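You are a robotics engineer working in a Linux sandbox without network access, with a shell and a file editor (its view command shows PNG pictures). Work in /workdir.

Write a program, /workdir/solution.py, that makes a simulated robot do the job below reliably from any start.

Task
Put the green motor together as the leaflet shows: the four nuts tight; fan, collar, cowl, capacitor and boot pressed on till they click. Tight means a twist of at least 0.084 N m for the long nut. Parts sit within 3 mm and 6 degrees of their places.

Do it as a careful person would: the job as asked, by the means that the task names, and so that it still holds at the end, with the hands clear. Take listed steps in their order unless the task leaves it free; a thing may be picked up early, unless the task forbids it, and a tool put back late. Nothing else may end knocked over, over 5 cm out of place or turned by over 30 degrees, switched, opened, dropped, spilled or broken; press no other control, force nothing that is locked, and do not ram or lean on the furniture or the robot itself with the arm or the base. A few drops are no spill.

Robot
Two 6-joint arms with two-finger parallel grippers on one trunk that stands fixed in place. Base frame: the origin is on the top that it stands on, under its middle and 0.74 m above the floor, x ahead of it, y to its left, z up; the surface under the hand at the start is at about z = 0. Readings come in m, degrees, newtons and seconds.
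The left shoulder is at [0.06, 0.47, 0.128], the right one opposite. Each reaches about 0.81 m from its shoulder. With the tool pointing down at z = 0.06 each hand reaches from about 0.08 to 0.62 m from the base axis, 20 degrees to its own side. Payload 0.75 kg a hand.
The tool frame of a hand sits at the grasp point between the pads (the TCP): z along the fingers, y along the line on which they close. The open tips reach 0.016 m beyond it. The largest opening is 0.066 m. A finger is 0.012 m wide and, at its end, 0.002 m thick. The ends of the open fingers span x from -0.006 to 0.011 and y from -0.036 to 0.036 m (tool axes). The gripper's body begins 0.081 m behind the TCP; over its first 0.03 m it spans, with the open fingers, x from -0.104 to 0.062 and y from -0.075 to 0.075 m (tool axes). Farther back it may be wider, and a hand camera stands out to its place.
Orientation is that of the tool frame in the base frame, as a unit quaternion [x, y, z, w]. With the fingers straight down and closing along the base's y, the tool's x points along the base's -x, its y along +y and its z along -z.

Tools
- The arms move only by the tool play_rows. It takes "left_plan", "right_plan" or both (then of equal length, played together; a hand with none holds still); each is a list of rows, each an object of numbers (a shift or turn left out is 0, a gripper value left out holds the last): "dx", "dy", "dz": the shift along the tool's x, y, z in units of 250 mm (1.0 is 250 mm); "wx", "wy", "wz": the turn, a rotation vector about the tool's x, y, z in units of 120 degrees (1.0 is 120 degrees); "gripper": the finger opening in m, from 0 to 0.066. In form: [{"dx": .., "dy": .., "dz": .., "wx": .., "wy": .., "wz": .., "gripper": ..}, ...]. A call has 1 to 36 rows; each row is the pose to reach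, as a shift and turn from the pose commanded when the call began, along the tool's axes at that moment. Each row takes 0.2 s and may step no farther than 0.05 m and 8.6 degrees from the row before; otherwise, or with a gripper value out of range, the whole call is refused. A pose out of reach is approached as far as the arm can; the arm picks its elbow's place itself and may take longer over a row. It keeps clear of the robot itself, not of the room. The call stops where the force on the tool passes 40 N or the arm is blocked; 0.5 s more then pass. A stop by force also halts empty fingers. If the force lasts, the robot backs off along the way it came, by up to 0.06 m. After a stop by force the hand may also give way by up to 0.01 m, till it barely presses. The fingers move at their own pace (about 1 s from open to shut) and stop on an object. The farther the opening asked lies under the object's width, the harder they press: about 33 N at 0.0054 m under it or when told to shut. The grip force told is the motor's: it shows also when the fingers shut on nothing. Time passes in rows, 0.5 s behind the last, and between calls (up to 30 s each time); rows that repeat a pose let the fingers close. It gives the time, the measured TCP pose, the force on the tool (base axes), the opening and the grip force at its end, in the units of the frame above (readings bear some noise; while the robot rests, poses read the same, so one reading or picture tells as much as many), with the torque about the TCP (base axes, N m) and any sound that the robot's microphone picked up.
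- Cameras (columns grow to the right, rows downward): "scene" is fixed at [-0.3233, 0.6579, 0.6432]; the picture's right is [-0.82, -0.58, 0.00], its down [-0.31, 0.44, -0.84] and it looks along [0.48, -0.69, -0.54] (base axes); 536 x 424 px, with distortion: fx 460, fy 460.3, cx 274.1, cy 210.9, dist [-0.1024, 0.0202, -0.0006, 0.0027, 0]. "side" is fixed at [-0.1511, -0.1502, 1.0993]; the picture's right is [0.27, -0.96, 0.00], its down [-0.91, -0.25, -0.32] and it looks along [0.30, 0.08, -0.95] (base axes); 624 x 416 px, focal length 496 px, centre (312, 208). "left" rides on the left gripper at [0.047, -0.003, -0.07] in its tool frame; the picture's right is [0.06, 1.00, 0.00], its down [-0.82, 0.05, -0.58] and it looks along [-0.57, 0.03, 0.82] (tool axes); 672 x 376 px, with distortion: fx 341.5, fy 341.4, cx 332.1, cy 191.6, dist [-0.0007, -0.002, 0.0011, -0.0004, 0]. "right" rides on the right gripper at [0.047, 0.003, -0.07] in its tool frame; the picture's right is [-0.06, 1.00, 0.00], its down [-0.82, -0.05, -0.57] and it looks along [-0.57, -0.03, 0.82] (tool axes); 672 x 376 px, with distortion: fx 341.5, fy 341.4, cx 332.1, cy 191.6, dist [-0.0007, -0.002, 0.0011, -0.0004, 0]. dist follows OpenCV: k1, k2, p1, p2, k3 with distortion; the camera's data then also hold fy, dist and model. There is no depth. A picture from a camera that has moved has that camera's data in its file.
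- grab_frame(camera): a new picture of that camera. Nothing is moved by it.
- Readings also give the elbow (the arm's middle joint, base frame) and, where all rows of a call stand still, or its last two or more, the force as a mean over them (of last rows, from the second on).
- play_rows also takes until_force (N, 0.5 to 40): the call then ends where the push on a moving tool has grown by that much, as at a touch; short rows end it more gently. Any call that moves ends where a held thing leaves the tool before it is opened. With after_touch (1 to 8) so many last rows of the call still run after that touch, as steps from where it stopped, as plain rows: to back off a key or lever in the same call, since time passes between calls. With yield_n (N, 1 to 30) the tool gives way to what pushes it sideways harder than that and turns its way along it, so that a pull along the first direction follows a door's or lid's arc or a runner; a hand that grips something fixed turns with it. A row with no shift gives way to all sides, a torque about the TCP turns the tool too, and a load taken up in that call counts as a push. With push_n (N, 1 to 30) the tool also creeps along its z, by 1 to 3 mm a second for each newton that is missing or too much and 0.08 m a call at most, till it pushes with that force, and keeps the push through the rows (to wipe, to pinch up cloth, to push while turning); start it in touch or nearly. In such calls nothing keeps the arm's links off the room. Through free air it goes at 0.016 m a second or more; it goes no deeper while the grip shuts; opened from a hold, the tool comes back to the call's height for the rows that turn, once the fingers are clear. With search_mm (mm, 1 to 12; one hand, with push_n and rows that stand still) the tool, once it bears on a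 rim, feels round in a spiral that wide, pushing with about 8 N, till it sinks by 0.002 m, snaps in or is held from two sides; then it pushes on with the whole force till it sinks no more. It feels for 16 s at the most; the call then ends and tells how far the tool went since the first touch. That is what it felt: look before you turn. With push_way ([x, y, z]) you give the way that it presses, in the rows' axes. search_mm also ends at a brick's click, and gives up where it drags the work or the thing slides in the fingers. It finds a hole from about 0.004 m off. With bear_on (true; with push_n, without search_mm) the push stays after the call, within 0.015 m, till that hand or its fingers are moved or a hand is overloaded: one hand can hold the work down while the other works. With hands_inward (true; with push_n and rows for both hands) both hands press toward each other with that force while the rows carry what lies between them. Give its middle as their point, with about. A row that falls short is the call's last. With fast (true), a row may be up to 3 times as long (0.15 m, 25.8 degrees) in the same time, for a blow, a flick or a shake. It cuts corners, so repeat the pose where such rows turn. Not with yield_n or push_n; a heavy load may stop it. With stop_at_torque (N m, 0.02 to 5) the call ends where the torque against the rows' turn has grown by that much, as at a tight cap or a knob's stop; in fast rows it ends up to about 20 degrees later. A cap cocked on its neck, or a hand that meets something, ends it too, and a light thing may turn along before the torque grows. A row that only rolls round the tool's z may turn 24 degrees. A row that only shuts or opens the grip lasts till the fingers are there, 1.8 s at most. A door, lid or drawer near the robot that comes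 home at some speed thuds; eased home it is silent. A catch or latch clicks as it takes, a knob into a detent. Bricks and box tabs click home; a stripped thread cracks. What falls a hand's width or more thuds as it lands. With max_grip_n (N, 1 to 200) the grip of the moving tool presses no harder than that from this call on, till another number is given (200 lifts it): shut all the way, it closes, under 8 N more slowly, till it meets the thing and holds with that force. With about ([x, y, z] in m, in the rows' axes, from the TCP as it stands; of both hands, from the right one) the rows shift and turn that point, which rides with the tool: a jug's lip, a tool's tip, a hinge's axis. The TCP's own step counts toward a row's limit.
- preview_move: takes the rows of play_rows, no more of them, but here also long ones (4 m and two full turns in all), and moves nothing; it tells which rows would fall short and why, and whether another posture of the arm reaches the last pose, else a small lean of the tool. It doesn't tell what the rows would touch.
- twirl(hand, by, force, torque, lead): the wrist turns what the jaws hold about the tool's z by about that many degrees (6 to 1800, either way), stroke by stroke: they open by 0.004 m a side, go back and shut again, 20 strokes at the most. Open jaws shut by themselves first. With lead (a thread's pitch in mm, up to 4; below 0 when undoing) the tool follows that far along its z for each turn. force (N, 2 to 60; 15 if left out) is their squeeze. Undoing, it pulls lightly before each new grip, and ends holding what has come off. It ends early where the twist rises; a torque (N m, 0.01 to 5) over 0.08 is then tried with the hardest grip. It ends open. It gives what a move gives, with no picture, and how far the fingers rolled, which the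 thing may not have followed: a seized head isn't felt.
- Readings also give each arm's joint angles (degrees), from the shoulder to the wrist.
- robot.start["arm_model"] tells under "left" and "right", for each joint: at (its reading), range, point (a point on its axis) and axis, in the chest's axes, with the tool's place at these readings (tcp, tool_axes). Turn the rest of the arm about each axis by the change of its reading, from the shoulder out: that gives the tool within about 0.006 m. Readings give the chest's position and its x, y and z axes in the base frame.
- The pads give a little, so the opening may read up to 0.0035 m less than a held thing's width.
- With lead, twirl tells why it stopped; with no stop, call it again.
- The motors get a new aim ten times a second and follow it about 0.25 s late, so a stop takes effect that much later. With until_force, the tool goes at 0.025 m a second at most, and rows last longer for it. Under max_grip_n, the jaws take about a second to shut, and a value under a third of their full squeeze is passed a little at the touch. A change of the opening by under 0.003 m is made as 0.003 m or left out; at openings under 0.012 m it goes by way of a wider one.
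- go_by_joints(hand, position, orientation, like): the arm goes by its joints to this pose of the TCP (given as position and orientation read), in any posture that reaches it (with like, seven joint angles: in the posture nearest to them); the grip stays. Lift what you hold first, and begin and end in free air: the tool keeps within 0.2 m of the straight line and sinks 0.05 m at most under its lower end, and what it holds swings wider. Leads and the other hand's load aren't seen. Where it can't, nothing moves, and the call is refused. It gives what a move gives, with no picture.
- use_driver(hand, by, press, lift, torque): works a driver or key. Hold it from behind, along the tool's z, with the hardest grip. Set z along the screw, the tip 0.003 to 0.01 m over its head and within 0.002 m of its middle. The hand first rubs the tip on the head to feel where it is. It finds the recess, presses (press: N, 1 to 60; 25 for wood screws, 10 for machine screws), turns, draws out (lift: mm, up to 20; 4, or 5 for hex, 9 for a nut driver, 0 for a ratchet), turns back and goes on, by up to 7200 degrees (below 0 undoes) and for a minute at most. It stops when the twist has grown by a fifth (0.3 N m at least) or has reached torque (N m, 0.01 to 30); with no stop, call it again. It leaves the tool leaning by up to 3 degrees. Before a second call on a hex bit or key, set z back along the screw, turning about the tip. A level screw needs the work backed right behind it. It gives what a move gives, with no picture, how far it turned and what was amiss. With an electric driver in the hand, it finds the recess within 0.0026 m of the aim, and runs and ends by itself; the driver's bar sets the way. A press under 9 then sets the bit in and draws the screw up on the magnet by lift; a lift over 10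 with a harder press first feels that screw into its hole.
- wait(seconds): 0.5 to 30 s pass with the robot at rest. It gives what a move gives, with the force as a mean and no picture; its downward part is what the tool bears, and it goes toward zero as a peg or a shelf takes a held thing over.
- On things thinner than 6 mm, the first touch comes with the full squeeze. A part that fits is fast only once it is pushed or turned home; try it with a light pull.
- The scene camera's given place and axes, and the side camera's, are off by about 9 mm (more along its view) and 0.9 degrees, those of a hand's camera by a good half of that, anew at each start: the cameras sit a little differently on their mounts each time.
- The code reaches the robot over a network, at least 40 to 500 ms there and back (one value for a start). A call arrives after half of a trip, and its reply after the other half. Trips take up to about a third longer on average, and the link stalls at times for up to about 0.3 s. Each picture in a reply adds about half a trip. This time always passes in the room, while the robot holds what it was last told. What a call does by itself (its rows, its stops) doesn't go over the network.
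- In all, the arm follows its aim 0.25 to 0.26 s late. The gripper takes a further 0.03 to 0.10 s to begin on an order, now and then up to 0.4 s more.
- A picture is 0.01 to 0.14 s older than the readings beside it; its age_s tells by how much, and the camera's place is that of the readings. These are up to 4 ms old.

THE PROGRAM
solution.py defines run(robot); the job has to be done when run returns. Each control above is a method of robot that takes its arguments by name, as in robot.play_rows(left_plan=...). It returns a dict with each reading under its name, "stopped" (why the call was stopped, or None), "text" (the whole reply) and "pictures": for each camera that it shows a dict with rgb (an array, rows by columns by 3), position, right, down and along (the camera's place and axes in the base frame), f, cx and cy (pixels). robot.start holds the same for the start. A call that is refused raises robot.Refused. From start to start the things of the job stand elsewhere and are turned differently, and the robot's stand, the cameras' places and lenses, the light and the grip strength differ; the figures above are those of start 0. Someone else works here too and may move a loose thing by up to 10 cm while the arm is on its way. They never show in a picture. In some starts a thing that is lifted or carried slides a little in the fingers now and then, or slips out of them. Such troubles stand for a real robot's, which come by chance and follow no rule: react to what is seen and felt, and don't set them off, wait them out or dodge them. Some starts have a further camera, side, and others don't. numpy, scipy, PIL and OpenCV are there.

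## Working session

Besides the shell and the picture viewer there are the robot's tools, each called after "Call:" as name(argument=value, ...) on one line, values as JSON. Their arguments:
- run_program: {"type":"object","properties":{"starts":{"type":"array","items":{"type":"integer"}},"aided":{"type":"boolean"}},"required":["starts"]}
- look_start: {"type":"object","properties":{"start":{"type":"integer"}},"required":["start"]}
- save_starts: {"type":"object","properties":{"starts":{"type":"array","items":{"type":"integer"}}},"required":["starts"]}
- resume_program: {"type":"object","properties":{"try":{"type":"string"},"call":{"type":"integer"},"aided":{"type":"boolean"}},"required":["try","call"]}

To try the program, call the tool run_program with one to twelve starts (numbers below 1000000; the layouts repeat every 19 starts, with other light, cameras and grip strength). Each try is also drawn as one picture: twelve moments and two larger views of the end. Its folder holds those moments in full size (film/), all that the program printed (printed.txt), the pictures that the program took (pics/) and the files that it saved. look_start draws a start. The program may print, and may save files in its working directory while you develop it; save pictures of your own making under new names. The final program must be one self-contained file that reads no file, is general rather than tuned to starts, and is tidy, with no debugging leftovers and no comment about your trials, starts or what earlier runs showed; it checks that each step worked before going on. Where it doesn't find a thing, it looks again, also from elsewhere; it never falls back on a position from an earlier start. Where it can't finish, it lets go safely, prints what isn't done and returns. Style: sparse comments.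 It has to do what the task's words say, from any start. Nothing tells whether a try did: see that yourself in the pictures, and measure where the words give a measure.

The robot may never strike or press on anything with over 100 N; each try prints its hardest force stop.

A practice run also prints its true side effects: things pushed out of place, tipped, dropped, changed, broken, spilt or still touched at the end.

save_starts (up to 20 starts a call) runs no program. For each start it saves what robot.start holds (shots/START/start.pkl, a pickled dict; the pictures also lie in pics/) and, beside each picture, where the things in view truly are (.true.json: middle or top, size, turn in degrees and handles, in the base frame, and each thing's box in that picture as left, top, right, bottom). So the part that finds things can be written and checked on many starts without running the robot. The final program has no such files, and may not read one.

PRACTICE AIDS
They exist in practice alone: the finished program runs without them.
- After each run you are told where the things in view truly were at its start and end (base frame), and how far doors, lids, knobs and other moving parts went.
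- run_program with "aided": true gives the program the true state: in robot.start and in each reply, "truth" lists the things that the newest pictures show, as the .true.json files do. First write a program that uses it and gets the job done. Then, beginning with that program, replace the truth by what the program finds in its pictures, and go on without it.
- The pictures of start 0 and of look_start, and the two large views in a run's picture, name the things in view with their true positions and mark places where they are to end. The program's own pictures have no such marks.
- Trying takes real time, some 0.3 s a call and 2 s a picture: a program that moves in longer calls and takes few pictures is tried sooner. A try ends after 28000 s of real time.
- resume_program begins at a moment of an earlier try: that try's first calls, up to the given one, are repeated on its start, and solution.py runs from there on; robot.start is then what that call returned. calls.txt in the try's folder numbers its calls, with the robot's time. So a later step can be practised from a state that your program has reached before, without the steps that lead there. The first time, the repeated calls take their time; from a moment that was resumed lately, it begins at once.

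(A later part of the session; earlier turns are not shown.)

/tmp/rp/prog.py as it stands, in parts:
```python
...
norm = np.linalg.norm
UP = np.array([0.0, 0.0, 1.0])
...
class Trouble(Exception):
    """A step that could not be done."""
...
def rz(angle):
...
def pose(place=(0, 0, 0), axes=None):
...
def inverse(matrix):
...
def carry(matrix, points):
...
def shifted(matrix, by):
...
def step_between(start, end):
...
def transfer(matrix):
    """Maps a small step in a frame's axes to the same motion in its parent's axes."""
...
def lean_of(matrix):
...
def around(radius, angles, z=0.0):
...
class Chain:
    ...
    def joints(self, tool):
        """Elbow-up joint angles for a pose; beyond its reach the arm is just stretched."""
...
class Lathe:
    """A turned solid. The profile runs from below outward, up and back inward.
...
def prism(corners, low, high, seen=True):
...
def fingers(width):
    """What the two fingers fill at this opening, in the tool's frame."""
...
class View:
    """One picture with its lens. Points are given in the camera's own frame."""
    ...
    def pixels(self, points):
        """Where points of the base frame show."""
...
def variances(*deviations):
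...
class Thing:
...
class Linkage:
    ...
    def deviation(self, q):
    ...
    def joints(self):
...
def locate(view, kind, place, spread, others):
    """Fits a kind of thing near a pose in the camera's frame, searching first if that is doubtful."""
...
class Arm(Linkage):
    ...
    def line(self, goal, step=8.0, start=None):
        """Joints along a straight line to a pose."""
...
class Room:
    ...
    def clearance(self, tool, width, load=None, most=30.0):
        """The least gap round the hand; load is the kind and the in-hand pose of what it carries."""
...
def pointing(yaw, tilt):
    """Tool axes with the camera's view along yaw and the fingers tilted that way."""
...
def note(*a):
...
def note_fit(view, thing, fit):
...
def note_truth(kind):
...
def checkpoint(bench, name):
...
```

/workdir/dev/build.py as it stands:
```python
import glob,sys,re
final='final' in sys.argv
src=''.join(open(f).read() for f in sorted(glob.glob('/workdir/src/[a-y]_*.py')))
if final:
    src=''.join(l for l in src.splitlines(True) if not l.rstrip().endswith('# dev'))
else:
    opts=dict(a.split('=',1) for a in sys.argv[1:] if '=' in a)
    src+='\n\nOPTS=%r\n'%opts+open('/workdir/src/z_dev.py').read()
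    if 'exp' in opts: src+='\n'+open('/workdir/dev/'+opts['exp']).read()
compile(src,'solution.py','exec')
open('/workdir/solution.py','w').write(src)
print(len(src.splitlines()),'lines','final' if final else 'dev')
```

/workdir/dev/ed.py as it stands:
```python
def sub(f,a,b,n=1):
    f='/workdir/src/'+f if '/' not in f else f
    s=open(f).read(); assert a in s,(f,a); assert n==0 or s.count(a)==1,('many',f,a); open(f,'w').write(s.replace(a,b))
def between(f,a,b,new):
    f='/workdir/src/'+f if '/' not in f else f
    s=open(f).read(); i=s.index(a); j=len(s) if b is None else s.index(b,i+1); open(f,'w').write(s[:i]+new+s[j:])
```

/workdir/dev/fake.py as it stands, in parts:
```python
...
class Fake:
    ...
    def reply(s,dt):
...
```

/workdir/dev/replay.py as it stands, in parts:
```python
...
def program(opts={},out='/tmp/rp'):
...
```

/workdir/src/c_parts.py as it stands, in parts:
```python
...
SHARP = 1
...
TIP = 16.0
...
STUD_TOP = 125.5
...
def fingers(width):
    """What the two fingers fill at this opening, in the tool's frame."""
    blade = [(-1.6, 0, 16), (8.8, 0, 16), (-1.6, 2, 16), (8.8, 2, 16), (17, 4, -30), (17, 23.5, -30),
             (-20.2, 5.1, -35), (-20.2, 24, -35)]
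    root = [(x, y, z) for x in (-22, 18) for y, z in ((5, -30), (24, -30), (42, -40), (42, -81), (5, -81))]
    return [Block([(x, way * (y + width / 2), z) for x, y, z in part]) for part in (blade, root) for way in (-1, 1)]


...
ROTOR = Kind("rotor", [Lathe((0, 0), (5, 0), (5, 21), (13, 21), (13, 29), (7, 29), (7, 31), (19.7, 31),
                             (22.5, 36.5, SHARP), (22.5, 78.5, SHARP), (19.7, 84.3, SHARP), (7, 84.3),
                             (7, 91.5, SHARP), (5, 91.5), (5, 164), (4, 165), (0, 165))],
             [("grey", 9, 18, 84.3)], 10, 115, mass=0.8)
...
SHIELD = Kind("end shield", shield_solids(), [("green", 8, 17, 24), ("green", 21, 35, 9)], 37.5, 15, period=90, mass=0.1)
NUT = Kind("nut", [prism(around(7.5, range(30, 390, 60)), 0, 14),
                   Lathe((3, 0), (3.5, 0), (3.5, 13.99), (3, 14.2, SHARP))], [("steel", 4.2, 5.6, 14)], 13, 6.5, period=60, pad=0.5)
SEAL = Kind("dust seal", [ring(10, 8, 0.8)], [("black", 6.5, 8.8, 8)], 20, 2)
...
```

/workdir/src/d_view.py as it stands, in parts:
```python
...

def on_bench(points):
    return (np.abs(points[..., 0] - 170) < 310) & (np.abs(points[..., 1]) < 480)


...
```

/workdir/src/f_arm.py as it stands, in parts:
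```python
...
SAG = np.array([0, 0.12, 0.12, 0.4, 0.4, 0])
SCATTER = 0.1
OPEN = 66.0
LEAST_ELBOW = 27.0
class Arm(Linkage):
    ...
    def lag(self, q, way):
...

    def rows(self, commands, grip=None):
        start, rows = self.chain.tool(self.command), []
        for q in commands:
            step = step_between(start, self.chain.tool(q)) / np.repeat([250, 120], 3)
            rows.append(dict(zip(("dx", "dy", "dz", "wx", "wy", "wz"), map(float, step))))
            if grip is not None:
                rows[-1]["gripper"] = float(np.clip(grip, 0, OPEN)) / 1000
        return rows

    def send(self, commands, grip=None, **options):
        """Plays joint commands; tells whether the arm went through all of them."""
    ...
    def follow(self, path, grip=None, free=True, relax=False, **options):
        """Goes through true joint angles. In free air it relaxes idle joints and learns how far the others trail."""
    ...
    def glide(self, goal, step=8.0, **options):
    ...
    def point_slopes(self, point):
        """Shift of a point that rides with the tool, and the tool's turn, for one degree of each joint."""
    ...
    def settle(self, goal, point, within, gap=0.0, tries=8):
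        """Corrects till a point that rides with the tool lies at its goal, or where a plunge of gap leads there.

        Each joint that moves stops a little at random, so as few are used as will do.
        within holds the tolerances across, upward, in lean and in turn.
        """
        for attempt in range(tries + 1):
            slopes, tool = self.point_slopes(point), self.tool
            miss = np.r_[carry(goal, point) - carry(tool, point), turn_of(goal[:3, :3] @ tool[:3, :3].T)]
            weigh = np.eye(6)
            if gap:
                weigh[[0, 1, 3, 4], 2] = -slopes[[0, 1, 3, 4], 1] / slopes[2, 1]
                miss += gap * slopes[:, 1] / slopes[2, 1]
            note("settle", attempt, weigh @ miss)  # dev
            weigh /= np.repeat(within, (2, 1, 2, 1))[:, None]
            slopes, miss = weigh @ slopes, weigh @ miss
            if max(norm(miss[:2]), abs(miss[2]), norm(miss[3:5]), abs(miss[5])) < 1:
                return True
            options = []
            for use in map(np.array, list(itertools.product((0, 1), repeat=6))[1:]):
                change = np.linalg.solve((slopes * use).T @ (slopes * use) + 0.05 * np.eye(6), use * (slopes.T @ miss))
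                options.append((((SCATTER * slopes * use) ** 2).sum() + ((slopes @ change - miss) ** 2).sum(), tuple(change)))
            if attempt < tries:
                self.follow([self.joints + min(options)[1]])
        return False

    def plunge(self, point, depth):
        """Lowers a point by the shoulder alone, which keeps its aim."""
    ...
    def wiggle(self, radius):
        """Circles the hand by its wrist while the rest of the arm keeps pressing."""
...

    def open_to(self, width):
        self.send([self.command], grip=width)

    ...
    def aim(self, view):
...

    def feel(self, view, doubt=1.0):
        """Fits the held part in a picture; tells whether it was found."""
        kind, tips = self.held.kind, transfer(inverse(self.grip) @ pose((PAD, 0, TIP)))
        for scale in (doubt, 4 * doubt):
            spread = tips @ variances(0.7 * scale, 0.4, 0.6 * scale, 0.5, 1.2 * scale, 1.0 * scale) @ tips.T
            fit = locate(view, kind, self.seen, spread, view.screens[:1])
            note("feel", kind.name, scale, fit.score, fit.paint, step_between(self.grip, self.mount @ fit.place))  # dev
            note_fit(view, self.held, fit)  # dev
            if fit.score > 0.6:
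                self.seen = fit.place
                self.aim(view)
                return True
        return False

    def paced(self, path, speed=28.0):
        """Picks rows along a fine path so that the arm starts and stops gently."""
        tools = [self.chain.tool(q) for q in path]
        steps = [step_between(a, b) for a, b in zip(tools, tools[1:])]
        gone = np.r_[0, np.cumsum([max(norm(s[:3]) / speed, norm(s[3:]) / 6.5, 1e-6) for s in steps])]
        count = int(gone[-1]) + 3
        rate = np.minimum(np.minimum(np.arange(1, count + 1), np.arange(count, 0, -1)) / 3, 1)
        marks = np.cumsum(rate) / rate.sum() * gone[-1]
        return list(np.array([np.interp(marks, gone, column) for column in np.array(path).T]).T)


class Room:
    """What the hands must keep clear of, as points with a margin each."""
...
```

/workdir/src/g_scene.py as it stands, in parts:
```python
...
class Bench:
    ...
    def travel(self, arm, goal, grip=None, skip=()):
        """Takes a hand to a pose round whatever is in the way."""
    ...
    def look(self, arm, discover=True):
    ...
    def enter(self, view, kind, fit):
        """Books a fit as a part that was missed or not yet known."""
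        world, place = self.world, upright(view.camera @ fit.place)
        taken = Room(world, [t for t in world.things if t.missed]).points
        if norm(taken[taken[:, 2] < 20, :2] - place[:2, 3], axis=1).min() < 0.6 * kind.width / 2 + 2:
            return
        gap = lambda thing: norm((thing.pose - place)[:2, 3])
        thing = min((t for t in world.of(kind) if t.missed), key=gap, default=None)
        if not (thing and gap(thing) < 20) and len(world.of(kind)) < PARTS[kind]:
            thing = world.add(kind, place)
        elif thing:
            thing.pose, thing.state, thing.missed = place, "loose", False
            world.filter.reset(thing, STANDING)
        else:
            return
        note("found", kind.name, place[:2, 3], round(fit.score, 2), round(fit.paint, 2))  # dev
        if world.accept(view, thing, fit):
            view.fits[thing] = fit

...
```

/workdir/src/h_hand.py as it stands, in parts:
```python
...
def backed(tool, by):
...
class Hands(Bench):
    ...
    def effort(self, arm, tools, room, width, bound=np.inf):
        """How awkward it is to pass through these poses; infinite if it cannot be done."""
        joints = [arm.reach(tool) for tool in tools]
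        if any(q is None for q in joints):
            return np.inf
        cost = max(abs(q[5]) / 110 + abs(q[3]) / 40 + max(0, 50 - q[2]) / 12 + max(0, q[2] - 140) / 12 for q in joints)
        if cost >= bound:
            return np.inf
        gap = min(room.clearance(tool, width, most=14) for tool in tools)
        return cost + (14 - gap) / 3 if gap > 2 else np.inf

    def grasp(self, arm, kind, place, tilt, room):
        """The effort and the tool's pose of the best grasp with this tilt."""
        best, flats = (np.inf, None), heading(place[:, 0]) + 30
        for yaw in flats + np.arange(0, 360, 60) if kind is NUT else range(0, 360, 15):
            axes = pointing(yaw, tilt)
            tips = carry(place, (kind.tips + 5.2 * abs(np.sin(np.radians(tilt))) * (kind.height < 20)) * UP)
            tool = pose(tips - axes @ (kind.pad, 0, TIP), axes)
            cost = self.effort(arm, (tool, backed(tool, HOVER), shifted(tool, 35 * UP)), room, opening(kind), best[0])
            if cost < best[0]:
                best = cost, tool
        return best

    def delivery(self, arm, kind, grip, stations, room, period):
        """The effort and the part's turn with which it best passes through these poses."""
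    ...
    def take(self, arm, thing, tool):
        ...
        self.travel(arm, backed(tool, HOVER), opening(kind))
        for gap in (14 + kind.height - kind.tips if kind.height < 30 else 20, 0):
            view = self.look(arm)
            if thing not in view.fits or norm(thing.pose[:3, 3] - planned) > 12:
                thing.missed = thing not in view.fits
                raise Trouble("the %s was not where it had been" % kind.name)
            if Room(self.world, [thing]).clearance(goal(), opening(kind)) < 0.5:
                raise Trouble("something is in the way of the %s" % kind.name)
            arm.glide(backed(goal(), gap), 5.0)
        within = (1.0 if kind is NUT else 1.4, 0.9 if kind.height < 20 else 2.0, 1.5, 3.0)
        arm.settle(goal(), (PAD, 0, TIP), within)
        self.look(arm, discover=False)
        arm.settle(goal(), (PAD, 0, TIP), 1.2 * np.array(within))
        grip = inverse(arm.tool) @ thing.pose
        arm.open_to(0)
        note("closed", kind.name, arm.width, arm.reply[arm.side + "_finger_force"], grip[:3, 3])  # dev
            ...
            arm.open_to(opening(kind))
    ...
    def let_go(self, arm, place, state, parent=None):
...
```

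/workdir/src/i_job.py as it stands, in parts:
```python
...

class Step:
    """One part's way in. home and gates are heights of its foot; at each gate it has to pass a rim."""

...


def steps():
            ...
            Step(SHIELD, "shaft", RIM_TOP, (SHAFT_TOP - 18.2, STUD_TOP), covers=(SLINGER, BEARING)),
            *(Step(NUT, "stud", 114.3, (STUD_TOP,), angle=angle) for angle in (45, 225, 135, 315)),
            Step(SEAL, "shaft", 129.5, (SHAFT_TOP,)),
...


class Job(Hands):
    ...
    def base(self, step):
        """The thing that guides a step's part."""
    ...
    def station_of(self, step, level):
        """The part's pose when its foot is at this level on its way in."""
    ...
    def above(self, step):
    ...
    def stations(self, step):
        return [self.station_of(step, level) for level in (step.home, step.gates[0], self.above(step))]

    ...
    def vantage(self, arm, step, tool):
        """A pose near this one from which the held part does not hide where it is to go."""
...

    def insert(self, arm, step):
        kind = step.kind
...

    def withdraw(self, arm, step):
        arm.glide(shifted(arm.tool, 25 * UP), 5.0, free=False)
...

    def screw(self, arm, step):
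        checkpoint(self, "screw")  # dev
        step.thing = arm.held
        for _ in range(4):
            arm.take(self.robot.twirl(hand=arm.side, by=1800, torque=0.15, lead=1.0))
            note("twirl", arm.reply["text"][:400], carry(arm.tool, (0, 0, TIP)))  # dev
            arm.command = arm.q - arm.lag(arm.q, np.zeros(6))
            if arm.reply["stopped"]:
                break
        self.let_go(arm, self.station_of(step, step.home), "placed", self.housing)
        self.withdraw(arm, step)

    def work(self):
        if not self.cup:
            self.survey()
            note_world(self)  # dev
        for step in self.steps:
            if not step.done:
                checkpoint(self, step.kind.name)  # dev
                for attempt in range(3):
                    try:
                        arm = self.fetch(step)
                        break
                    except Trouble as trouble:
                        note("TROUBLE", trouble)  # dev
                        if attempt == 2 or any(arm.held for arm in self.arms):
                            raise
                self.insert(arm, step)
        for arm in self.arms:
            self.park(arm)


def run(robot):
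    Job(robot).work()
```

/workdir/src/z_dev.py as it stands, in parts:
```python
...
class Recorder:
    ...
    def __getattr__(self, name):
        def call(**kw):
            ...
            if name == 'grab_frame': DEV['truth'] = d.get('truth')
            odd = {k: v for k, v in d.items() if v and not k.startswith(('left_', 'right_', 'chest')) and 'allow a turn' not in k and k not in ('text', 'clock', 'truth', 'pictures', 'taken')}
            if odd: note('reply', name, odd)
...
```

View /workdir/v/a.png

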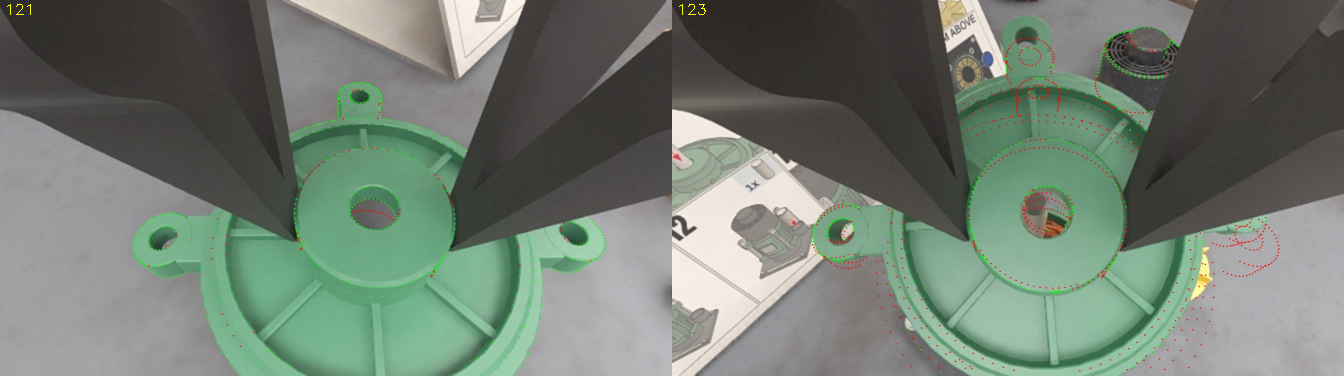

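```bash
cd /workdir; python - <<'E'
import sys; sys.path.insert(0,'dev')
from ed import *
sub('c_parts.py','prism(around(7.5, range(30, 390, 60)), 0, 14)','prism(around(7.68, range(30, 390, 60)), 0, 14.2)')
sub('c_parts.py','Lathe((3, 0), (3.5, 0), (3.5, 13.99), (3, 14.2, SHARP))','Lathe((3, 0), (3.5, 0), (3.5, 14.19), (3, 14.3, SHARP))')
f='f_arm.py'
sub(f,"SCATTER = 0.1\n","GIVE = np.array([0.2, 0.2, 0.2, 0.4, 0.4, 0])\nSCATTER = 0.1\n")
sub(f,'''            if attempt < tries:
                self.follow([self.joints + min(options)[1]])
        return False
''','''            if attempt == tries or not self.follow([self.joints + min(options)[1]]):
                return False
''')
sub(f,'''    def open_to(self, width):''','''    def push(self, point, force):
        """Presses straight down at a point, each joint wound up by its share of the force."""
        twists = -force * np.degrees(self.point_slopes(point)[2]) / 1000
        command = self.q - self.lag(self.q, np.clip(twists, -1, 1)) + GIVE * twists
        return self.send(list(np.linspace(self.command, command, 5)[1:]) + [command] * 2)

    def rolls(self, angle, pace=23.9):
        """Commands that turn the hand clockwise by that angle."""
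        goal = self.command + np.eye(6)[5] * self.chain.sign * angle
        return list(np.linspace(self.command, goal, int(abs(angle) / pace) + 2)[1:])

    def clears_body(self, tool):
        """Asks the robot whether a low pose near the arm's own base is allowed."""
        if tool[2, 3] > 120 or norm((tool[:3, 3] - self.chain.shoulder)[:2]) > 280:
            return True
        path = [self.chain.joints(shifted(tool, rise * UP)) for rise in (170, -7)]
        rows = self.rows([q - self.deviation(q) for q in path])
        return "fall short" not in self.robot.preview_move(**{self.side + "_plan": rows})["text"]

    def open_to(self, width):''')
sub(f,'''    def rows(self, commands, grip=None):
        start, rows = self.chain.tool(self.command), []
        for q in commands:''','''    def rows(self, commands, grip=None):
        start, rows = self.chain.tool(self.command), []
        for q, width in zip(commands, np.broadcast_to(np.array(grip, object), len(commands))):''')
sub(f,'''            if grip is not None:
                rows[-1]["gripper"] = float(np.clip(grip, 0, OPEN)) / 1000''','''            if width is not None:
                rows[-1]["gripper"] = float(np.clip(width, 0, OPEN)) / 1000''')
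between(f,"    def feel(self","    def paced(",'''    def feel(self, view):
        """Fits the held part in a picture, also where it has slid or swung; tells whether it was found."""
        kind, best = self.held.kind, None
        tips = transfer(inverse(self.grip) @ pose((kind.pad, 0, TIP - 4)))
        for slide, swing in ((0.5, 1.0), (2.5, 4), (4, 14)):
            spread = tips @ variances(slide, 0.4, slide, 0.5, swing, min(swing, 4)) @ tips.T
            fit = locate(view, kind, self.seen, spread, view.screens[:1])
            note("feel", kind.name, slide, fit.score, fit.paint, step_between(self.grip, self.mount @ fit.place))  # dev
            if best is None or fit.score > best.score + 0.06:
                best = fit
            if best.score > 0.72:
                break
        note_fit(view, self.held, best)  # dev
        if best.score > 0.5:
            self.seen = best.place
            self.aim(view)
        return best.score > 0.5

''')
f='h_hand.py'
sub(f,"        if any(q is None for q in joints):\n","        if any(q is None for q in joints) or np.ptp(joints, axis=0)[5] > 180:\n")
sub(f,"            if cost < best[0]:\n                best = cost, tool","            if cost < best[0] and arm.clears_body(tool):\n                best = cost, tool")
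sub(f,"            if cost < best[0]:\n                best = cost, yaw","            if cost < best[0] and arm.clears_body(tools[0]):\n                best = cost, yaw")
sub(f,"            arm.glide(backed(goal(), gap), 5.0)\n","            if not arm.glide(backed(goal(), gap), 5.0):\n                raise Trouble(\"the hand did not get down to the %s\" % kind.name)\n")
sub('d_view.py',"def on_bench(points):","def on_bench(points):")
sub('g_scene.py',"        if norm(taken[taken[:, 2] < 20, :2]","        if abs(place[1, 3]) > 440 or norm(taken[taken[:, 2] < 20, :2]")
f='i_job.py'
sub(f,'''        return [self.station_of(step, level) for level in (step.home, step.gates[0], self.above(step))]''','''        stations = [self.station_of(step, level) for level in (step.home, step.gates[0], self.above(step))]
        return stations + [stations[0] @ pose(axes=rz(-STROKE * k / 4)) for k in range(1, 5) if step.kind is NUT]''')
sub(f,"class Step:","STROKE = 119.0\n\n\nclass Step:")
sub(f,"114.3, (STUD_TOP,)","114.8, (STUD_TOP,)")
between(f,"    def insert(self","    def withdraw(",'''    def line_up(self, arm, step):
        """Brings the held part over its place; gives the turn with which it is to go in."""
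        kind = step.kind
        for _ in range(3):
            grip = arm.grip
            cost, yaw = self.delivery(arm, kind, grip, self.stations(step), Room(self.world), 90 * (kind is SHIELD))
            if yaw is None:
                raise Trouble("the %s cannot be brought to its place" % kind.name)
            tool = self.station_of(step, self.above(step)) @ pose(axes=rz(yaw)) @ inverse(grip)
            note("deliver", cost, yaw, arm.chain.joints(tool))  # dev
            self.travel(arm, self.vantage(arm, step, tool))
            if not self.look(arm).gripped:
                raise Trouble("the %s is not in the fingers as it should be" % kind.name)
            if norm(step_between(grip, arm.grip)) < 5:
                break
        return yaw

    def insert(self, arm, step):
        kind, yaw = step.kind, self.line_up(arm, step)
        tool = lambda level: self.station_of(step, level) @ pose(axes=rz(yaw)) @ inverse(arm.grip)
        foot = lambda: self.foot(arm)
        arm.glide(tool(self.above(step)))
        for gate in step.gates:
            first = gate == step.gates[0]
            within = (0.5 if first and kind is not ROTOR else 0.9, 1.6, 1.2, 0.4 if kind is SHIELD else 5.0)
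            for attempt in range(4):
                arm.glide(tool(gate + 9), 6.0, free=first)
                self.look(arm, discover=False)
                arm.glide(tool(gate + 4.5), 2.5, free=first)
                contact = carry(arm.grip, {ROTOR: 33, SHIELD: 18.2 * first}.get(kind, 0) * UP)
                arm.settle(tool(gate), contact, within, 4.0)
                self.look(arm, discover=False)
                arm.settle(tool(gate), contact, 1.1 * np.array(within), 4.0)
                note_truth(kind)  # dev
                checkpoint(self, "gate " + kind.name)  # dev
                arm.plunge(contact, foot() - gate + 6)
                note("gate", gate, "foot", foot(), "off", carry(arm.tool, contact) - carry(tool(foot()), contact), arm.force)  # dev
                for radius in (0.5, 0.75, 1.0):
                    if foot() > gate - 2.5:
                        arm.wiggle(radius)
                        note("wiggled", foot(), carry(arm.tool, contact) - carry(tool(foot()), contact), arm.force)  # dev
                self.look(arm, discover=False)
                note_truth(kind)  # dev
                if foot() < gate - 2.2 or step.press and attempt:
                    break
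            else:
                raise Trouble("the %s does not go in" % kind.name)
        step.thing = arm.held
        if kind is NUT:
            self.screw(arm, step)
        else:
            if foot() > step.home + 8:
                arm.glide(tool(step.home + 5), 5.0, free=False)
                note("near", foot(), arm.force)  # dev
            arm.plunge(arm.grip[:3, 3], foot() - step.home + 4)
            note("seat", foot(), arm.force)  # dev
            self.look(arm, discover=False)
            note_truth(kind)  # dev
        if step.press:
            self.press(arm, step)
        self.let_go(arm, self.station_of(step, step.home) @ pose(axes=rz(yaw - STROKE * (kind is NUT))), "placed", self.base(step))
        self.withdraw(arm, step)

    def foot(self, arm):
        return carry(inverse(self.housing.pose) @ arm.tool, arm.grip[:3, 3])[2]

    def press(self, arm, step):
        checkpoint(self, "press " + step.kind.name)  # dev
        for force in (8, 12, 16, 20, 24, 28, 32, 36):
            done = arm.push(arm.grip[:3, 3], force)
            note("push", force, self.foot(arm), arm.force, arm.reply[arm.side + "_torque"], lean_of(arm.tool @ arm.grip), arm.width)  # dev
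            if "click" in arm.reply.get("heard", "") or not done or arm.force[2] > 34:
                break
        arm.push(arm.grip[:3, 3], 0)
        self.look(arm, discover=False)
        note("pressed", self.foot(arm), arm.force)  # dev
        note_truth(step.kind)  # dev

''')
between(f,"    def screw(self","    def work(",'''    def screw(self, arm, step):
        """Runs a nut down its stud stroke by stroke and draws it tight."""
        checkpoint(self, "screw")  # dev
        start, level = arm.command[5], self.foot(arm)
        for stroke in range(26):
            free = arm.send(arm.rolls(STROKE), stop_at_torque=0.06)
            note("stroke", stroke, free, self.foot(arm), arm.width, arm.reply[arm.side + "_torque"][2], arm.force)  # dev
            if not free and self.tighten(arm):
                return
            level = max(level - STROKE / 360, step.home)
            back = [arm.command] + arm.rolls((start - arm.command[5]) * arm.chain.sign)
            rest = back[-1].copy()
            if stroke == 0 or not free:
                rest[:5] = (arm.q - arm.lag(arm.q, 0.5 * np.eye(6)[1]))[:5]
            rest[1] += 0.1 * np.clip(self.foot(arm) - level, 0, 2)
            arm.send(back + [rest] * 2, [NUT.width + 7] * (len(back) + 1) + [NUT.width - 4])
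            if arm.width < NUT.width - 3:
                raise Trouble("the nut has left the fingers")
        raise Trouble("the nut does not get tight")

    def tighten(self, arm):
        """Turns on slowly; tells whether the nut has stood up to a firm twist."""
        arm.open_to(0)
        twists = [0.0]
        for _ in range(12):
            arm.send(arm.rolls(1.5 if twists[-1] > 0.12 else 4))
            twists.append(arm.reply[arm.side + "_torque"][2])
            note("tighten", twists[-1], arm.q[5], arm.width)  # dev
            if min(twists[-2:]) > 0.17:
                arm.send(arm.rolls(-1))
                return True
        return False

''')
E
grep -n "def \|preview" dev/fake.py | head -30; python dev/build.py state=010_start0/state_nut_156.pkl
```

```text
7:def world(g,st):
18:    def __init__(s,g,st):
22:    def move(s,n,c):
25:    def reply(s,dt):
29:    def play_rows(s,**kw):
46:    def go_by_joints(s,hand,position,orientation):
48:    def twirl(s,hand,**kw):
50:    def wait(s,seconds): return s.reply(seconds)
51:def attempt(st,opts={}):
55:        def __init__(s,b): s.fits={t:None for t in b.world.things}
56:    def survey(b):
1982 lines dev
```

```bash
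cd /workdir; cat dev/fake.py
```

```text
"""fake.py START...: runs the sources on a kinematic stand-in with perfect sight, to test planning and control flow."""
import sys,pickle,glob,json,time
sys.path.insert(0,'/workdir/dev')
from replay import program
import numpy as np
LEAF={}
def world(g,st):
    K={'cleaned rotor':'ROTOR','white grease slinger':'SLINGER','sealed motor bearing':'BEARING','green end shield':'SHIELD','black dust seal':'SEAL','brass spacer':'SPACER','long nut':'NUT','yellow cooling fan':'FAN','red fan collar':'COLLAR','black fan cowl':'COWL','white motor capacitor':'CAPACITOR','blue capacitor boot':'BOOT'}
    out=[];leaf=None
    for f in glob.glob(f'/workdir/shots/{st}/pics/*.true.json'):
        for t in json.load(open(f))['things']:
            if 'leaflet' in t['name']: leaf=t
            if t['name'] in K and not any(k is g[K[t['name']]] and abs(p[0,3]-1000*t['centre'][0])+abs(p[1,3]-1000*t['centre'][1])<2 for k,p in out):
                out.append((g[K[t['name']]],g['pose']([1000*t['centre'][0],1000*t['centre'][1],1000*t['foot_top_z'][0]],g['rz'](t['yaw']+90))))
    return out,leaf
class Fake:
    class Refused(Exception): pass
    def __init__(s,g,st):
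        s.g=g; s.start=pickle.load(open(f'/workdir/shots/{st}/start.pkl','rb')); s.d={k:v for k,v in s.start.items() if k!='pictures'}
        s.ch={n:g['Chain'](1000*np.array(s.start['chest position'])+(60,470*w,0),n=='left') for n,w in (('left',1),('right',-1))}
        s.q={n:np.delete(np.array(s.start[n+'_joint angles'],float),2) for n in s.ch}; s.c={n:s.q[n].copy() for n in s.ch}; s.t=0; s.rng=np.random.default_rng(st); s.bench=None
    def move(s,n,c):
        g=s.g; s.c[n]=c; m=s.ch[n].moments(c); rest=c+g['SAG_AT_REST']+g['SAG']*m; play=(g['PLAY']+g['PLAY_UNDER_LOAD']*abs(m))*(1+0.15*s.rng.normal(size=6))
        s.q[n]=np.clip(s.q[n],rest-play,rest+play)
    def reply(s,dt):
        s.t+=dt; d=s.d; d['clock']=s.t; d['stopped']=None; d['text']=''
        for n in s.ch: d[n+'_position']=(s.ch[n].tool(s.q[n])[:3,3]/1000).round(4).tolist(); d[n+'_joint angles']=np.insert(s.q[n],2,0).round(1).tolist()
        return dict(d)
    def play_rows(s,**kw):
        g=s.g
        for n in s.ch:
            rows=kw.get(n+'_plan')
            if rows:
                assert 1<=len(rows)<=36; T=s.ch[n].tool(s.c[n]); last=T
                for r in rows:
                    P=g['nudged'](T,np.array([r[k] for k in ('dx','dy','dz','wx','wy','wz')])*np.repeat([250,120],3)); e=g['step_between'](last,P); last=P
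                    assert np.linalg.norm(e[:3])<50 and np.linalg.norm(e[3:])<8.6,('row too long',e)
                    s.move(n,s.ch[n].joints(P))
                    if 'gripper' in r:
                        w=1000*r['gripper']; tip=g['carry'](s.ch[n].tool(s.q[n]),(0,0,16))
                        for t in s.bench.world.things:
                            if t.kind.width and t.state in('loose','placed') and np.linalg.norm(g['carry'](t.pose,(0,0,t.kind.tips))-tip)<7: w=max(w,t.kind.width-1)
                        s.d[n+'_grip_width']=w/1000
                dt=0.5+0.2*len(rows)
        return s.reply(dt)
    def go_by_joints(s,hand,position,orientation):
        s.move(hand,s.ch[hand].joints(s.g['pose'](1000*np.array(position),s.g['Rotation'].from_quat(orientation).as_matrix()))); return s.reply(0.8)
    def twirl(s,hand,**kw):
        d=s.reply(20); d['stopped']='tight'; return d
    def wait(s,seconds): return s.reply(seconds)
def attempt(st,opts={}):
    g=program(opts,f'/tmp/fake{st}'); R=Fake(g,st); things,leaf=world(g,st); pose,rz=g['pose'],g['rz']; Job=g['Job']
    class Sight:
        gripped=True
        def __init__(s,b): s.fits={t:None for t in b.world.things}
    def survey(b):
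        R.bench=b; W=b.world
        for a in b.arms:
            a.mount=pose((47,0,-70),np.array([[0,1,0],[-0.82,0,-0.57],[-0.57,0,0.82]]).T); a.mount[:3,:3]=g['Rotation'].from_matrix(a.mount[:3,:3]).as_matrix(); a.sync()
            a.follow(a.paced(np.linspace(a.joints,a.chain.joints(b.station(a,35,230,280)),30)),66)
        for k,p in things: W.add(k,p)
        r=W.of(g['ROTOR'])[0].pose[:3,3]; W.add(g['BLOCK'],pose(r*[1,1,0]),'fixed'); b.housing=W.add(g['HOUSING'],pose(r*[1,1,0]+(-40,-175,0)),'fixed')
        b.cup=W.add(g['CUP'],b.housing.pose@pose((0,-73,0)),'fixed')
        if leaf: W.add(g['LEAFLET'],pose((1000*leaf['centre'][0],1000*leaf['centre'][1],0),rz(leaf['yaw']+90))@pose((-97,0,0)),'fixed')
        have={k:len(W.of(k)) for k in g['PARTS']}
        for k,n in g['PARTS'].items():
            for i in range(have[k],n):
                t=g['Thing'](k,pose()); sp=[p for gap,p in b.free_spots(t) if p[0,3]<-20 and (60<p[1,3]<300 if k.name in('nut','bearing','slinger') else -300<p[1,3]<-60)]; W.add(k,sp[R.rng.integers(len(sp))])
        b.lens={a.side:g['View'](R.start['pictures'][a.side]) for a in b.arms}
    Job.survey=survey; Job.look=lambda b,arm,**kw: Sight(b); g['checkpoint']=lambda b,n: g['note']('=====',n)
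    if 'patch' in opts: exec(open('/workdir/dev/'+opts['patch']).read(),dict(g=g,R=R,np=np))
    t0=time.time(); g['run'](R); L=open(f'/tmp/fake{st}/log.txt').read().splitlines()
    print(st,'calls',g['DEV']['calls'],'sim %.0f cpu %.0f'%(R.t,time.time()-t0),' '.join('%s:%s%.0f/%.1f'%(l.split(' plan ')[1].split()[0][:4],'L' if ' left ' in l else 'R',float(l.split('tilt ')[1].split()[0]),float(l.replace('right','left').split(' left ')[1].split()[0])) if ' plan ' in l else 'RELAY' for l in L if ' plan ' in l or '] relay' in l),flush=True)
if __name__=='__main__':
    for st in [a for a in sys.argv[1:] if '=' not in a]: attempt(int(st),dict(a.split('=') for a in sys.argv[1:] if '=' in a))
```

```bash
cd /workdir; python - <<'E'
import sys; sys.path.insert(0,'dev')
from ed import *
f='dev/fake.py'
sub(f,"c+g['SAG_AT_REST']+g['SAG']*m","c+g['SAG']*m")
sub(f,"assert np.linalg.norm(e[:3])<50 and np.linalg.norm(e[3:])<8.6,('row too long',e)","assert np.linalg.norm(e[:3])<50 and np.linalg.norm(e[3:])<8.6 or np.abs(e[:5]).max()<1e-4 and abs(e[5])<24,('row too long',e)")
sub(f,"                dt=0.5+0.2*len(rows)\n        return s.reply(dt)","""                dt=0.5+0.2*len(rows); side=n
        d=s.reply(dt); d[side+'_torque']=[0,0,0.2]; d[side+'_contact_force']=[0,0,0]; d['heard']='click'
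        if 'stop_at_torque' in kw:
            s.n=getattr(s,'n',0)+1
            if s.n%3==0: d['stopped']='torque'; s.c[side]=s.q[side].copy()
        return d
    def preview_move(s,**kw):
        n=list(kw)[0][:-5]; g=s.g; r=kw[n+'_plan'][-1]; P=g['nudged'](s.ch[n].tool(s.c[n]),np.array([r[k] for k in ('dx','dy','dz','wx','wy','wz')])*np.repeat([250,120],3))
        R=lambda p: np.linalg.norm((p-s.ch[n].shoulder)[:2])
        return {'text':'fall short' if R(P[:3,3])<150 or R(g['carry'](P,(0,0,-200)))<130 else 'ok'}""")
sub(f,"if t.kind.width and t.state in('loose','placed') and np.linalg.norm(g['carry'](t.pose,(0,0,t.kind.tips))-tip)<7","if t.kind.width and (t.state=='held' or t.state in('loose','placed') and np.linalg.norm(g['carry'](t.pose,(0,0,t.kind.tips))-tip)<7)")
sub('z_dev.py',"and k not in ('text',","and not k.startswith(('stopped in','arm_model','stops so')) and k not in ('text',")
E
time python dev/fake.py 0 2>&1 | tail -12 | cut -c1-250; python dev/build.py state=010_start0/state_nut_156.pkl
```

```text
    Job(robot).work()
    ~~~~~~~~~~~~~~~^^
  File "/tmp/fake0/prog.py", line 1886, in work
    arm = self.fetch(step)
  File "/tmp/fake0/prog.py", line 1733, in fetch
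    self.relay(thing, self.stations(step), tilts)
    ~~~~~~~~~~^^^^^^^^^^^^^^^^^^^^^^^^^^^^^^^^^^^
  File "/tmp/fake0/prog.py", line 1661, in relay
    raise Trouble("the %s is out of reach" % thing.kind.name)
solution.Trouble: the nut is out of reach

0 calls 226 sim 233 cpu 134 roto:L10/0.6 slin:L20/4.5 bear:L20/6.0 end:L0/2.6 RELAY nut:R0/5.1 nut:L0/5.5
1982 lines dev
real	2m14.452s
user	2m5.654s
sys	0m0.179s
```

```bash
cd /workdir; grep -v "settle\|route\|reply\|view" /tmp/fake0/log.txt | tail -42 | head -30 | cut -c1-200; python - <<'E'
import sys; sys.path.insert(0,'/workdir/dev')
from replay import *
g=program(); globals().update({k:v for k,v in g.items() if k[0]!='_'})
pts=carry(pose((56,0,14)),ROTOR.cloud)
class W: 
    def present(s): return [Thing(ROTOR,pose((56,0,14)))]
r=Room(W())
for yaw in range(0,181,15):
    print(yaw,[round(r.clearance(pose(np.array([0,0,z])-pointing(yaw,0)@(0.5,0,16),pointing(yaw,0)),23),1) for z in (121,124,127)])
E
```

```text
[150 182s] stroke 0 True 118.09 12.0 0.2 [0. 0. 0.]
[152 185s] stroke 1 True 118.09 12.0 0.2 [0. 0. 0.]
[154 189s] stopped right torque []
[154 189s] stroke 2 False 118.09 12.0 0.2 [0. 0. 0.]
[156 190s] tighten 0.2 93.7 12.0
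[157 191s] tighten 0.2 95.2 12.0
[161 195s] placed nut [  39.6   39.6  114.8   -0.    -0.  -164. ]
[161 195s] ===== nut
[175 195s] plan nut left 5.46 [143. 234.   0.] tilt 0.0 [ 70.67  -4.48 138.81  -0.    45.67 -28.33]
[181 206s] closed nut 12.0 0.0 [ 0.32  0.26 21.94]
[182 208s] deliver 4.87 15 [85.65 38.55 44.27 -0.04 97.14 10.64]
[186 216s] ===== gate nut
[187 218s] gate 125.5 foot 119.08 off [-0.01 -0.05 -0.  ] [0. 0. 0.]
[187 218s] ===== screw
[188 220s] stroke 0 True 117.66 12.0 0.2 [0. 0. 0.]
[190 223s] stroke 1 True 117.66 12.0 0.2 [0. 0. 0.]
[192 227s] stopped left torque []
[192 227s] stroke 2 False 117.66 12.0 0.2 [0. 0. 0.]
[194 228s] tighten 0.2 -111.9 12.0
[195 229s] tighten 0.2 -113.3 12.0
[199 233s] placed nut [ -39.6  -39.6  114.8   -0.    -0.  -104. ]
[199 233s] ===== nut
[208 233s] TROUBLE the nut is out of reach
[217 233s] TROUBLE the nut is out of reach
[226 233s] TROUBLE the nut is out of reach
[226 233s] Traceback (most recent call last):
  File "/tmp/fake0/prog.py", line 1978, in run
    else: _run(robot)
          ~~~~^^^^^^^
  File "/tmp/fake0/prog.py", line 1898, in run
0 [np.float64(-31.4), np.float64(-30.7), np.float64(-28.2)]
15 [np.float64(-32.4), np.float64(-30.7), np.float64(-29.9)]
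30 [np.float64(-34.6), np.float64(-34.6), np.float64(-34.6)]
45 [np.float64(-34.9), np.float64(-34.9), np.float64(-34.9)]
60 [np.float64(-32.6), np.float64(-30.7), np.float64(-29.5)]
75 [np.float64(-26.9), np.float64(-26.9), np.float64(-28.2)]
90 [np.float64(-25.5), np.float64(-25.2), np.float64(-28.2)]
105 [np.float64(-25.9), np.float64(-25.9), np.float64(-28.2)]
120 [np.float64(-27.9), np.float64(-27.9), np.float64(-28.2)]
135 [np.float64(-31.0), np.float64(-28.8), np.float64(-28.7)]
150 [np.float64(-38.9), np.float64(-38.1), np.float64(-37.2)]
165 [np.float64(-39.6), np.float64(-39.6), np.float64(-39.6)]
180 [np.float64(-36.8), np.float64(-36.8), np.float64(-36.8)]
```

```bash
cd /workdir; python - <<'E'
import sys; sys.path.insert(0,'/workdir/dev')
from replay import *
g=program(); globals().update({k:v for k,v in g.items() if k[0]!='_'})
class W: 
    def present(s): return [Thing(ROTOR,pose((140,-20,14)))]
r=Room(W())
for a in (45,135,225,315):
  p=np.array([140,-20,0])+around(56,a)
  for z in (121,): print(a,z,' '.join('%d:%.0f'%(yaw,r.clearance(pose(p+z*UP-pointing(yaw,0)@(0.5,0,16),pointing(yaw,0)),23)) for yaw in range(-180,180,15)))
E
python - <<'E'
import cv2,glob,numpy as np
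fs=sorted(glob.glob('/workdir/runs/013_start0/film/*')); print(fs)
E
```

```text
45 121 -180:11 -165:20 -150:25 -135:26 -120:25 -105:20 -90:11 -75:1 -60:-3 -45:-2 -30:-3 -15:6 0:16 15:20 30:20 45:20 60:20 75:20 90:16 105:6 120:-3 135:-2 150:-3 165:1
135 121 -180:1 -165:2 -150:-3 -135:-2 -120:-3 -105:1 -90:11 -75:20 -60:20 -45:20 -30:23 -15:20 0:11 15:1 30:-3 45:-2 60:-3 75:6 90:16 105:20 120:20 135:20 150:18 165:-0
225 121 -180:5 -165:20 -150:20 -135:20 -120:20 -105:20 -90:16 -75:6 -60:-3 -45:-2 -30:-3 -15:1 0:11 15:20 30:25 45:26 60:25 75:20 90:11 105:1 120:-3 135:-2 150:-3 165:6
315 121 -180:11 -165:1 -150:-3 -135:-2 -120:-3 -105:6 -90:16 -75:20 -60:20 -45:20 -30:20 -15:20 0:16 15:6 30:-3 45:-2 60:-3 75:1 90:11 105:20 120:25 135:26 150:25 165:20
['/workdir/runs/013_start0/film/00_247s.png', '/workdir/runs/013_start0/film/01_260s.png', '/workdir/runs/013_start0/film/02_275s.png', '/workdir/runs/013_start0/film/03_291s.png', '/workdir/runs/013_start0/film/04_307s.png', '/workdir/runs/013_start0/film/05_324s.png', '/workdir/runs/013_start0/film/06_362s.png', '/workdir/runs/013_start0/film/07_381s.png', '/workdir/runs/013_start0/film/08_401s.png', '/workdir/runs/013_start0/film/09_423s.png', '/workdir/runs/013_start0/film/10_445s.png', '/workdir/runs/013_start0/film/11_446s.png']
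```

```bash
cd /workdir; python - <<'E'
import cv2,glob,numpy as np
fs=sorted(glob.glob('/workdir/runs/013_start0/film/*'))
im=cv2.imread(fs[3]); print(im.shape)
E
python dev/mont.py v/a.png 2 1.2 0 runs/013_start0/film/00_247s.png runs/013_start0/film/07_381s.png
```

```text
(400, 640, 3)
```

View /workdir/v/a.png

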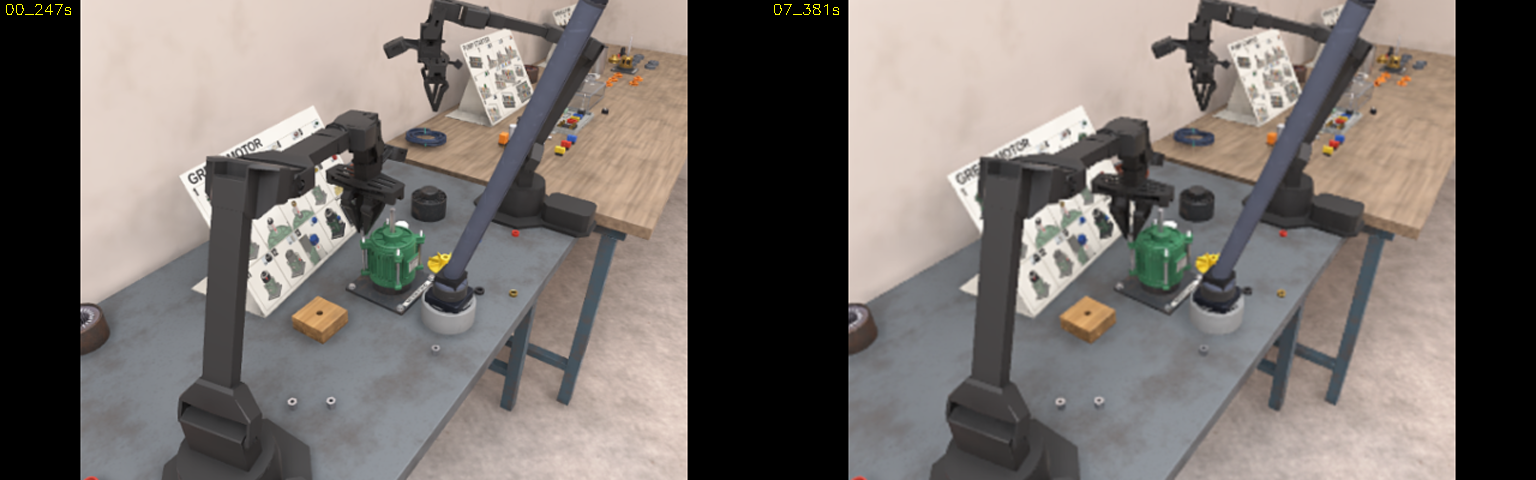

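```bash
cd /workdir; python - <<'E'
import sys; sys.path.insert(0,'/workdir/dev')
from replay import *
g=program(); globals().update({k:v for k,v in g.items() if k[0]!='_'})
ims=[]
for st in (0,3,5,8):
    s=pickle.load(open(f'shots/{st}/start.pkl','rb'))
    v=View(s['pictures']['scene'])
    T=pose(1000*np.array(s['left_position']),Rotation.from_quat(s['left_orientation']).as_matrix())
    c=v.pixels(carry(T,(0,0,-50))).astype(int); k=4
    im=cv2.copyMakeBorder((255*(v.rgb[:,:,::-1]/255.)**0.55).astype(np.uint8),60,60,60,60,0)[c[1]:c[1]+120,c[0]+10:c[0]+110]
    im=cv2.resize(im,None,fx=k,fy=k,interpolation=cv2.INTER_CUBIC)
    for b in fingers(66):
        for (a,e),_ in b.edges:
            p=((v.pixels(carry(T,np.array([a,e])))-c+(50,60)+0.5)*k).astype(int); cv2.line(im,tuple(p[0]),tuple(p[1]),(0,255,0),1)
    ims.append(im)
cv2.imwrite('v/a.png',np.hstack(ims))
E
```

```text
(no output)
```

View /workdir/v/a.png

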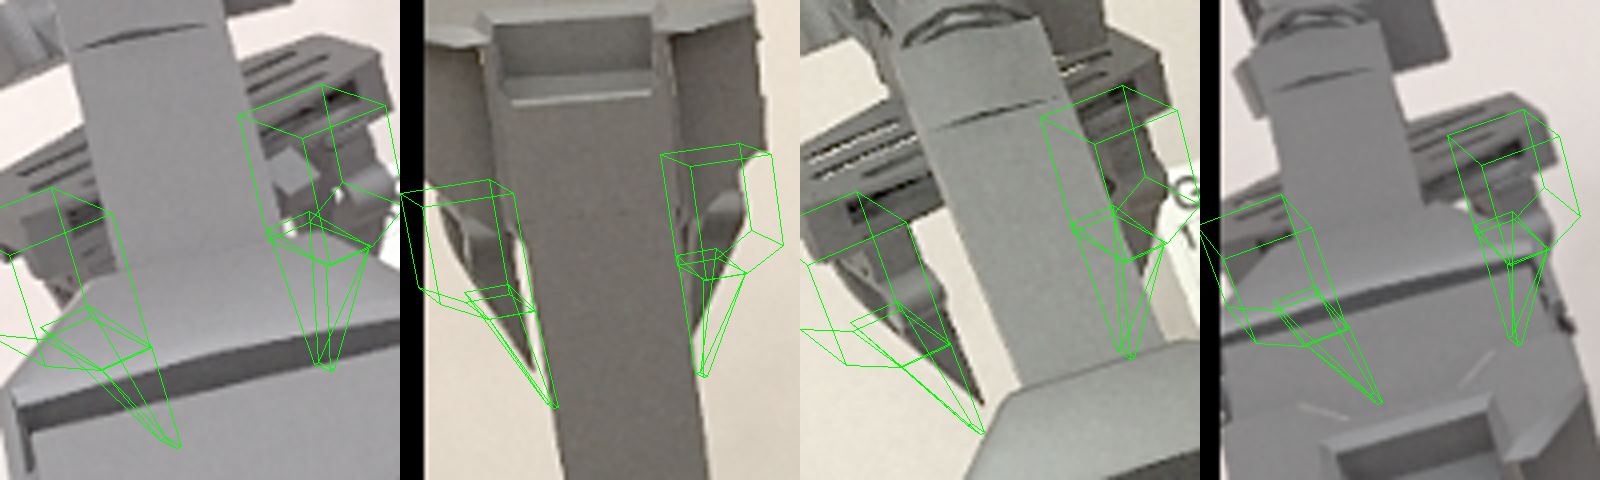

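```bash
cd /workdir; python - <<'E'
import sys; sys.path.insert(0,'dev')
from ed import *
sub('c_parts.py',"(24, -30), (42, -40), (42, -81)","(24, -30), (42, -66), (42, -81)")
E
time python dev/fake.py 0 2>&1 | tail -12 | cut -c1-250; python dev/build.py state=010_start0/state_nut_156.pkl
```

```text
Still running in the background as job /tmp/bash_jobs.1000/e717202c1c9d (pid 3748).
```

```bash
cd /workdir; grep -v "settle\|route\|reply\|view" /tmp/fake0/log.txt | grep "plan\|TROU\|relay\|=====" | tail -12 | cut -c1-200; kill -- -$(cat /tmp/bash_jobs.1000/e717202c1c9d/pid); ps aux | grep python | head -5
```

```text
[915 307s] ===== dust seal
[915 307s] plan dust seal right 6.7 [ -16. -101.    0.] tilt 30.0 [100.34   3.91 136.2   13.21  10.24 -17.05]
[925 326s] ===== gate dust seal
[931 334s] ===== spacer
[931 334s] plan spacer right 4.1 [ -76. -132.    0.] tilt 10.0 [111.08   9.1  122.44   2.47  38.6  -10.72]
[942 354s] ===== gate spacer
[948 362s] ===== fan
[948 362s] plan fan right 2.72 [  87. -143.    0.] tilt 20.0 [ 83.99  -2.35 137.7    4.89  24.84 -10.08]
[958 380s] ===== gate fan
[961 385s] ===== press fan
[966 391s] ===== collar
[4086 391s] TROUBLE the collar is out of reach
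agent     3751 87.2  0.0      0     0 ?        Z    18:03   8:32 [python3.13] <defunct>
agent     3777  0.0  0.0   4320  2652 ?        S    18:12   0:00 grep python
```

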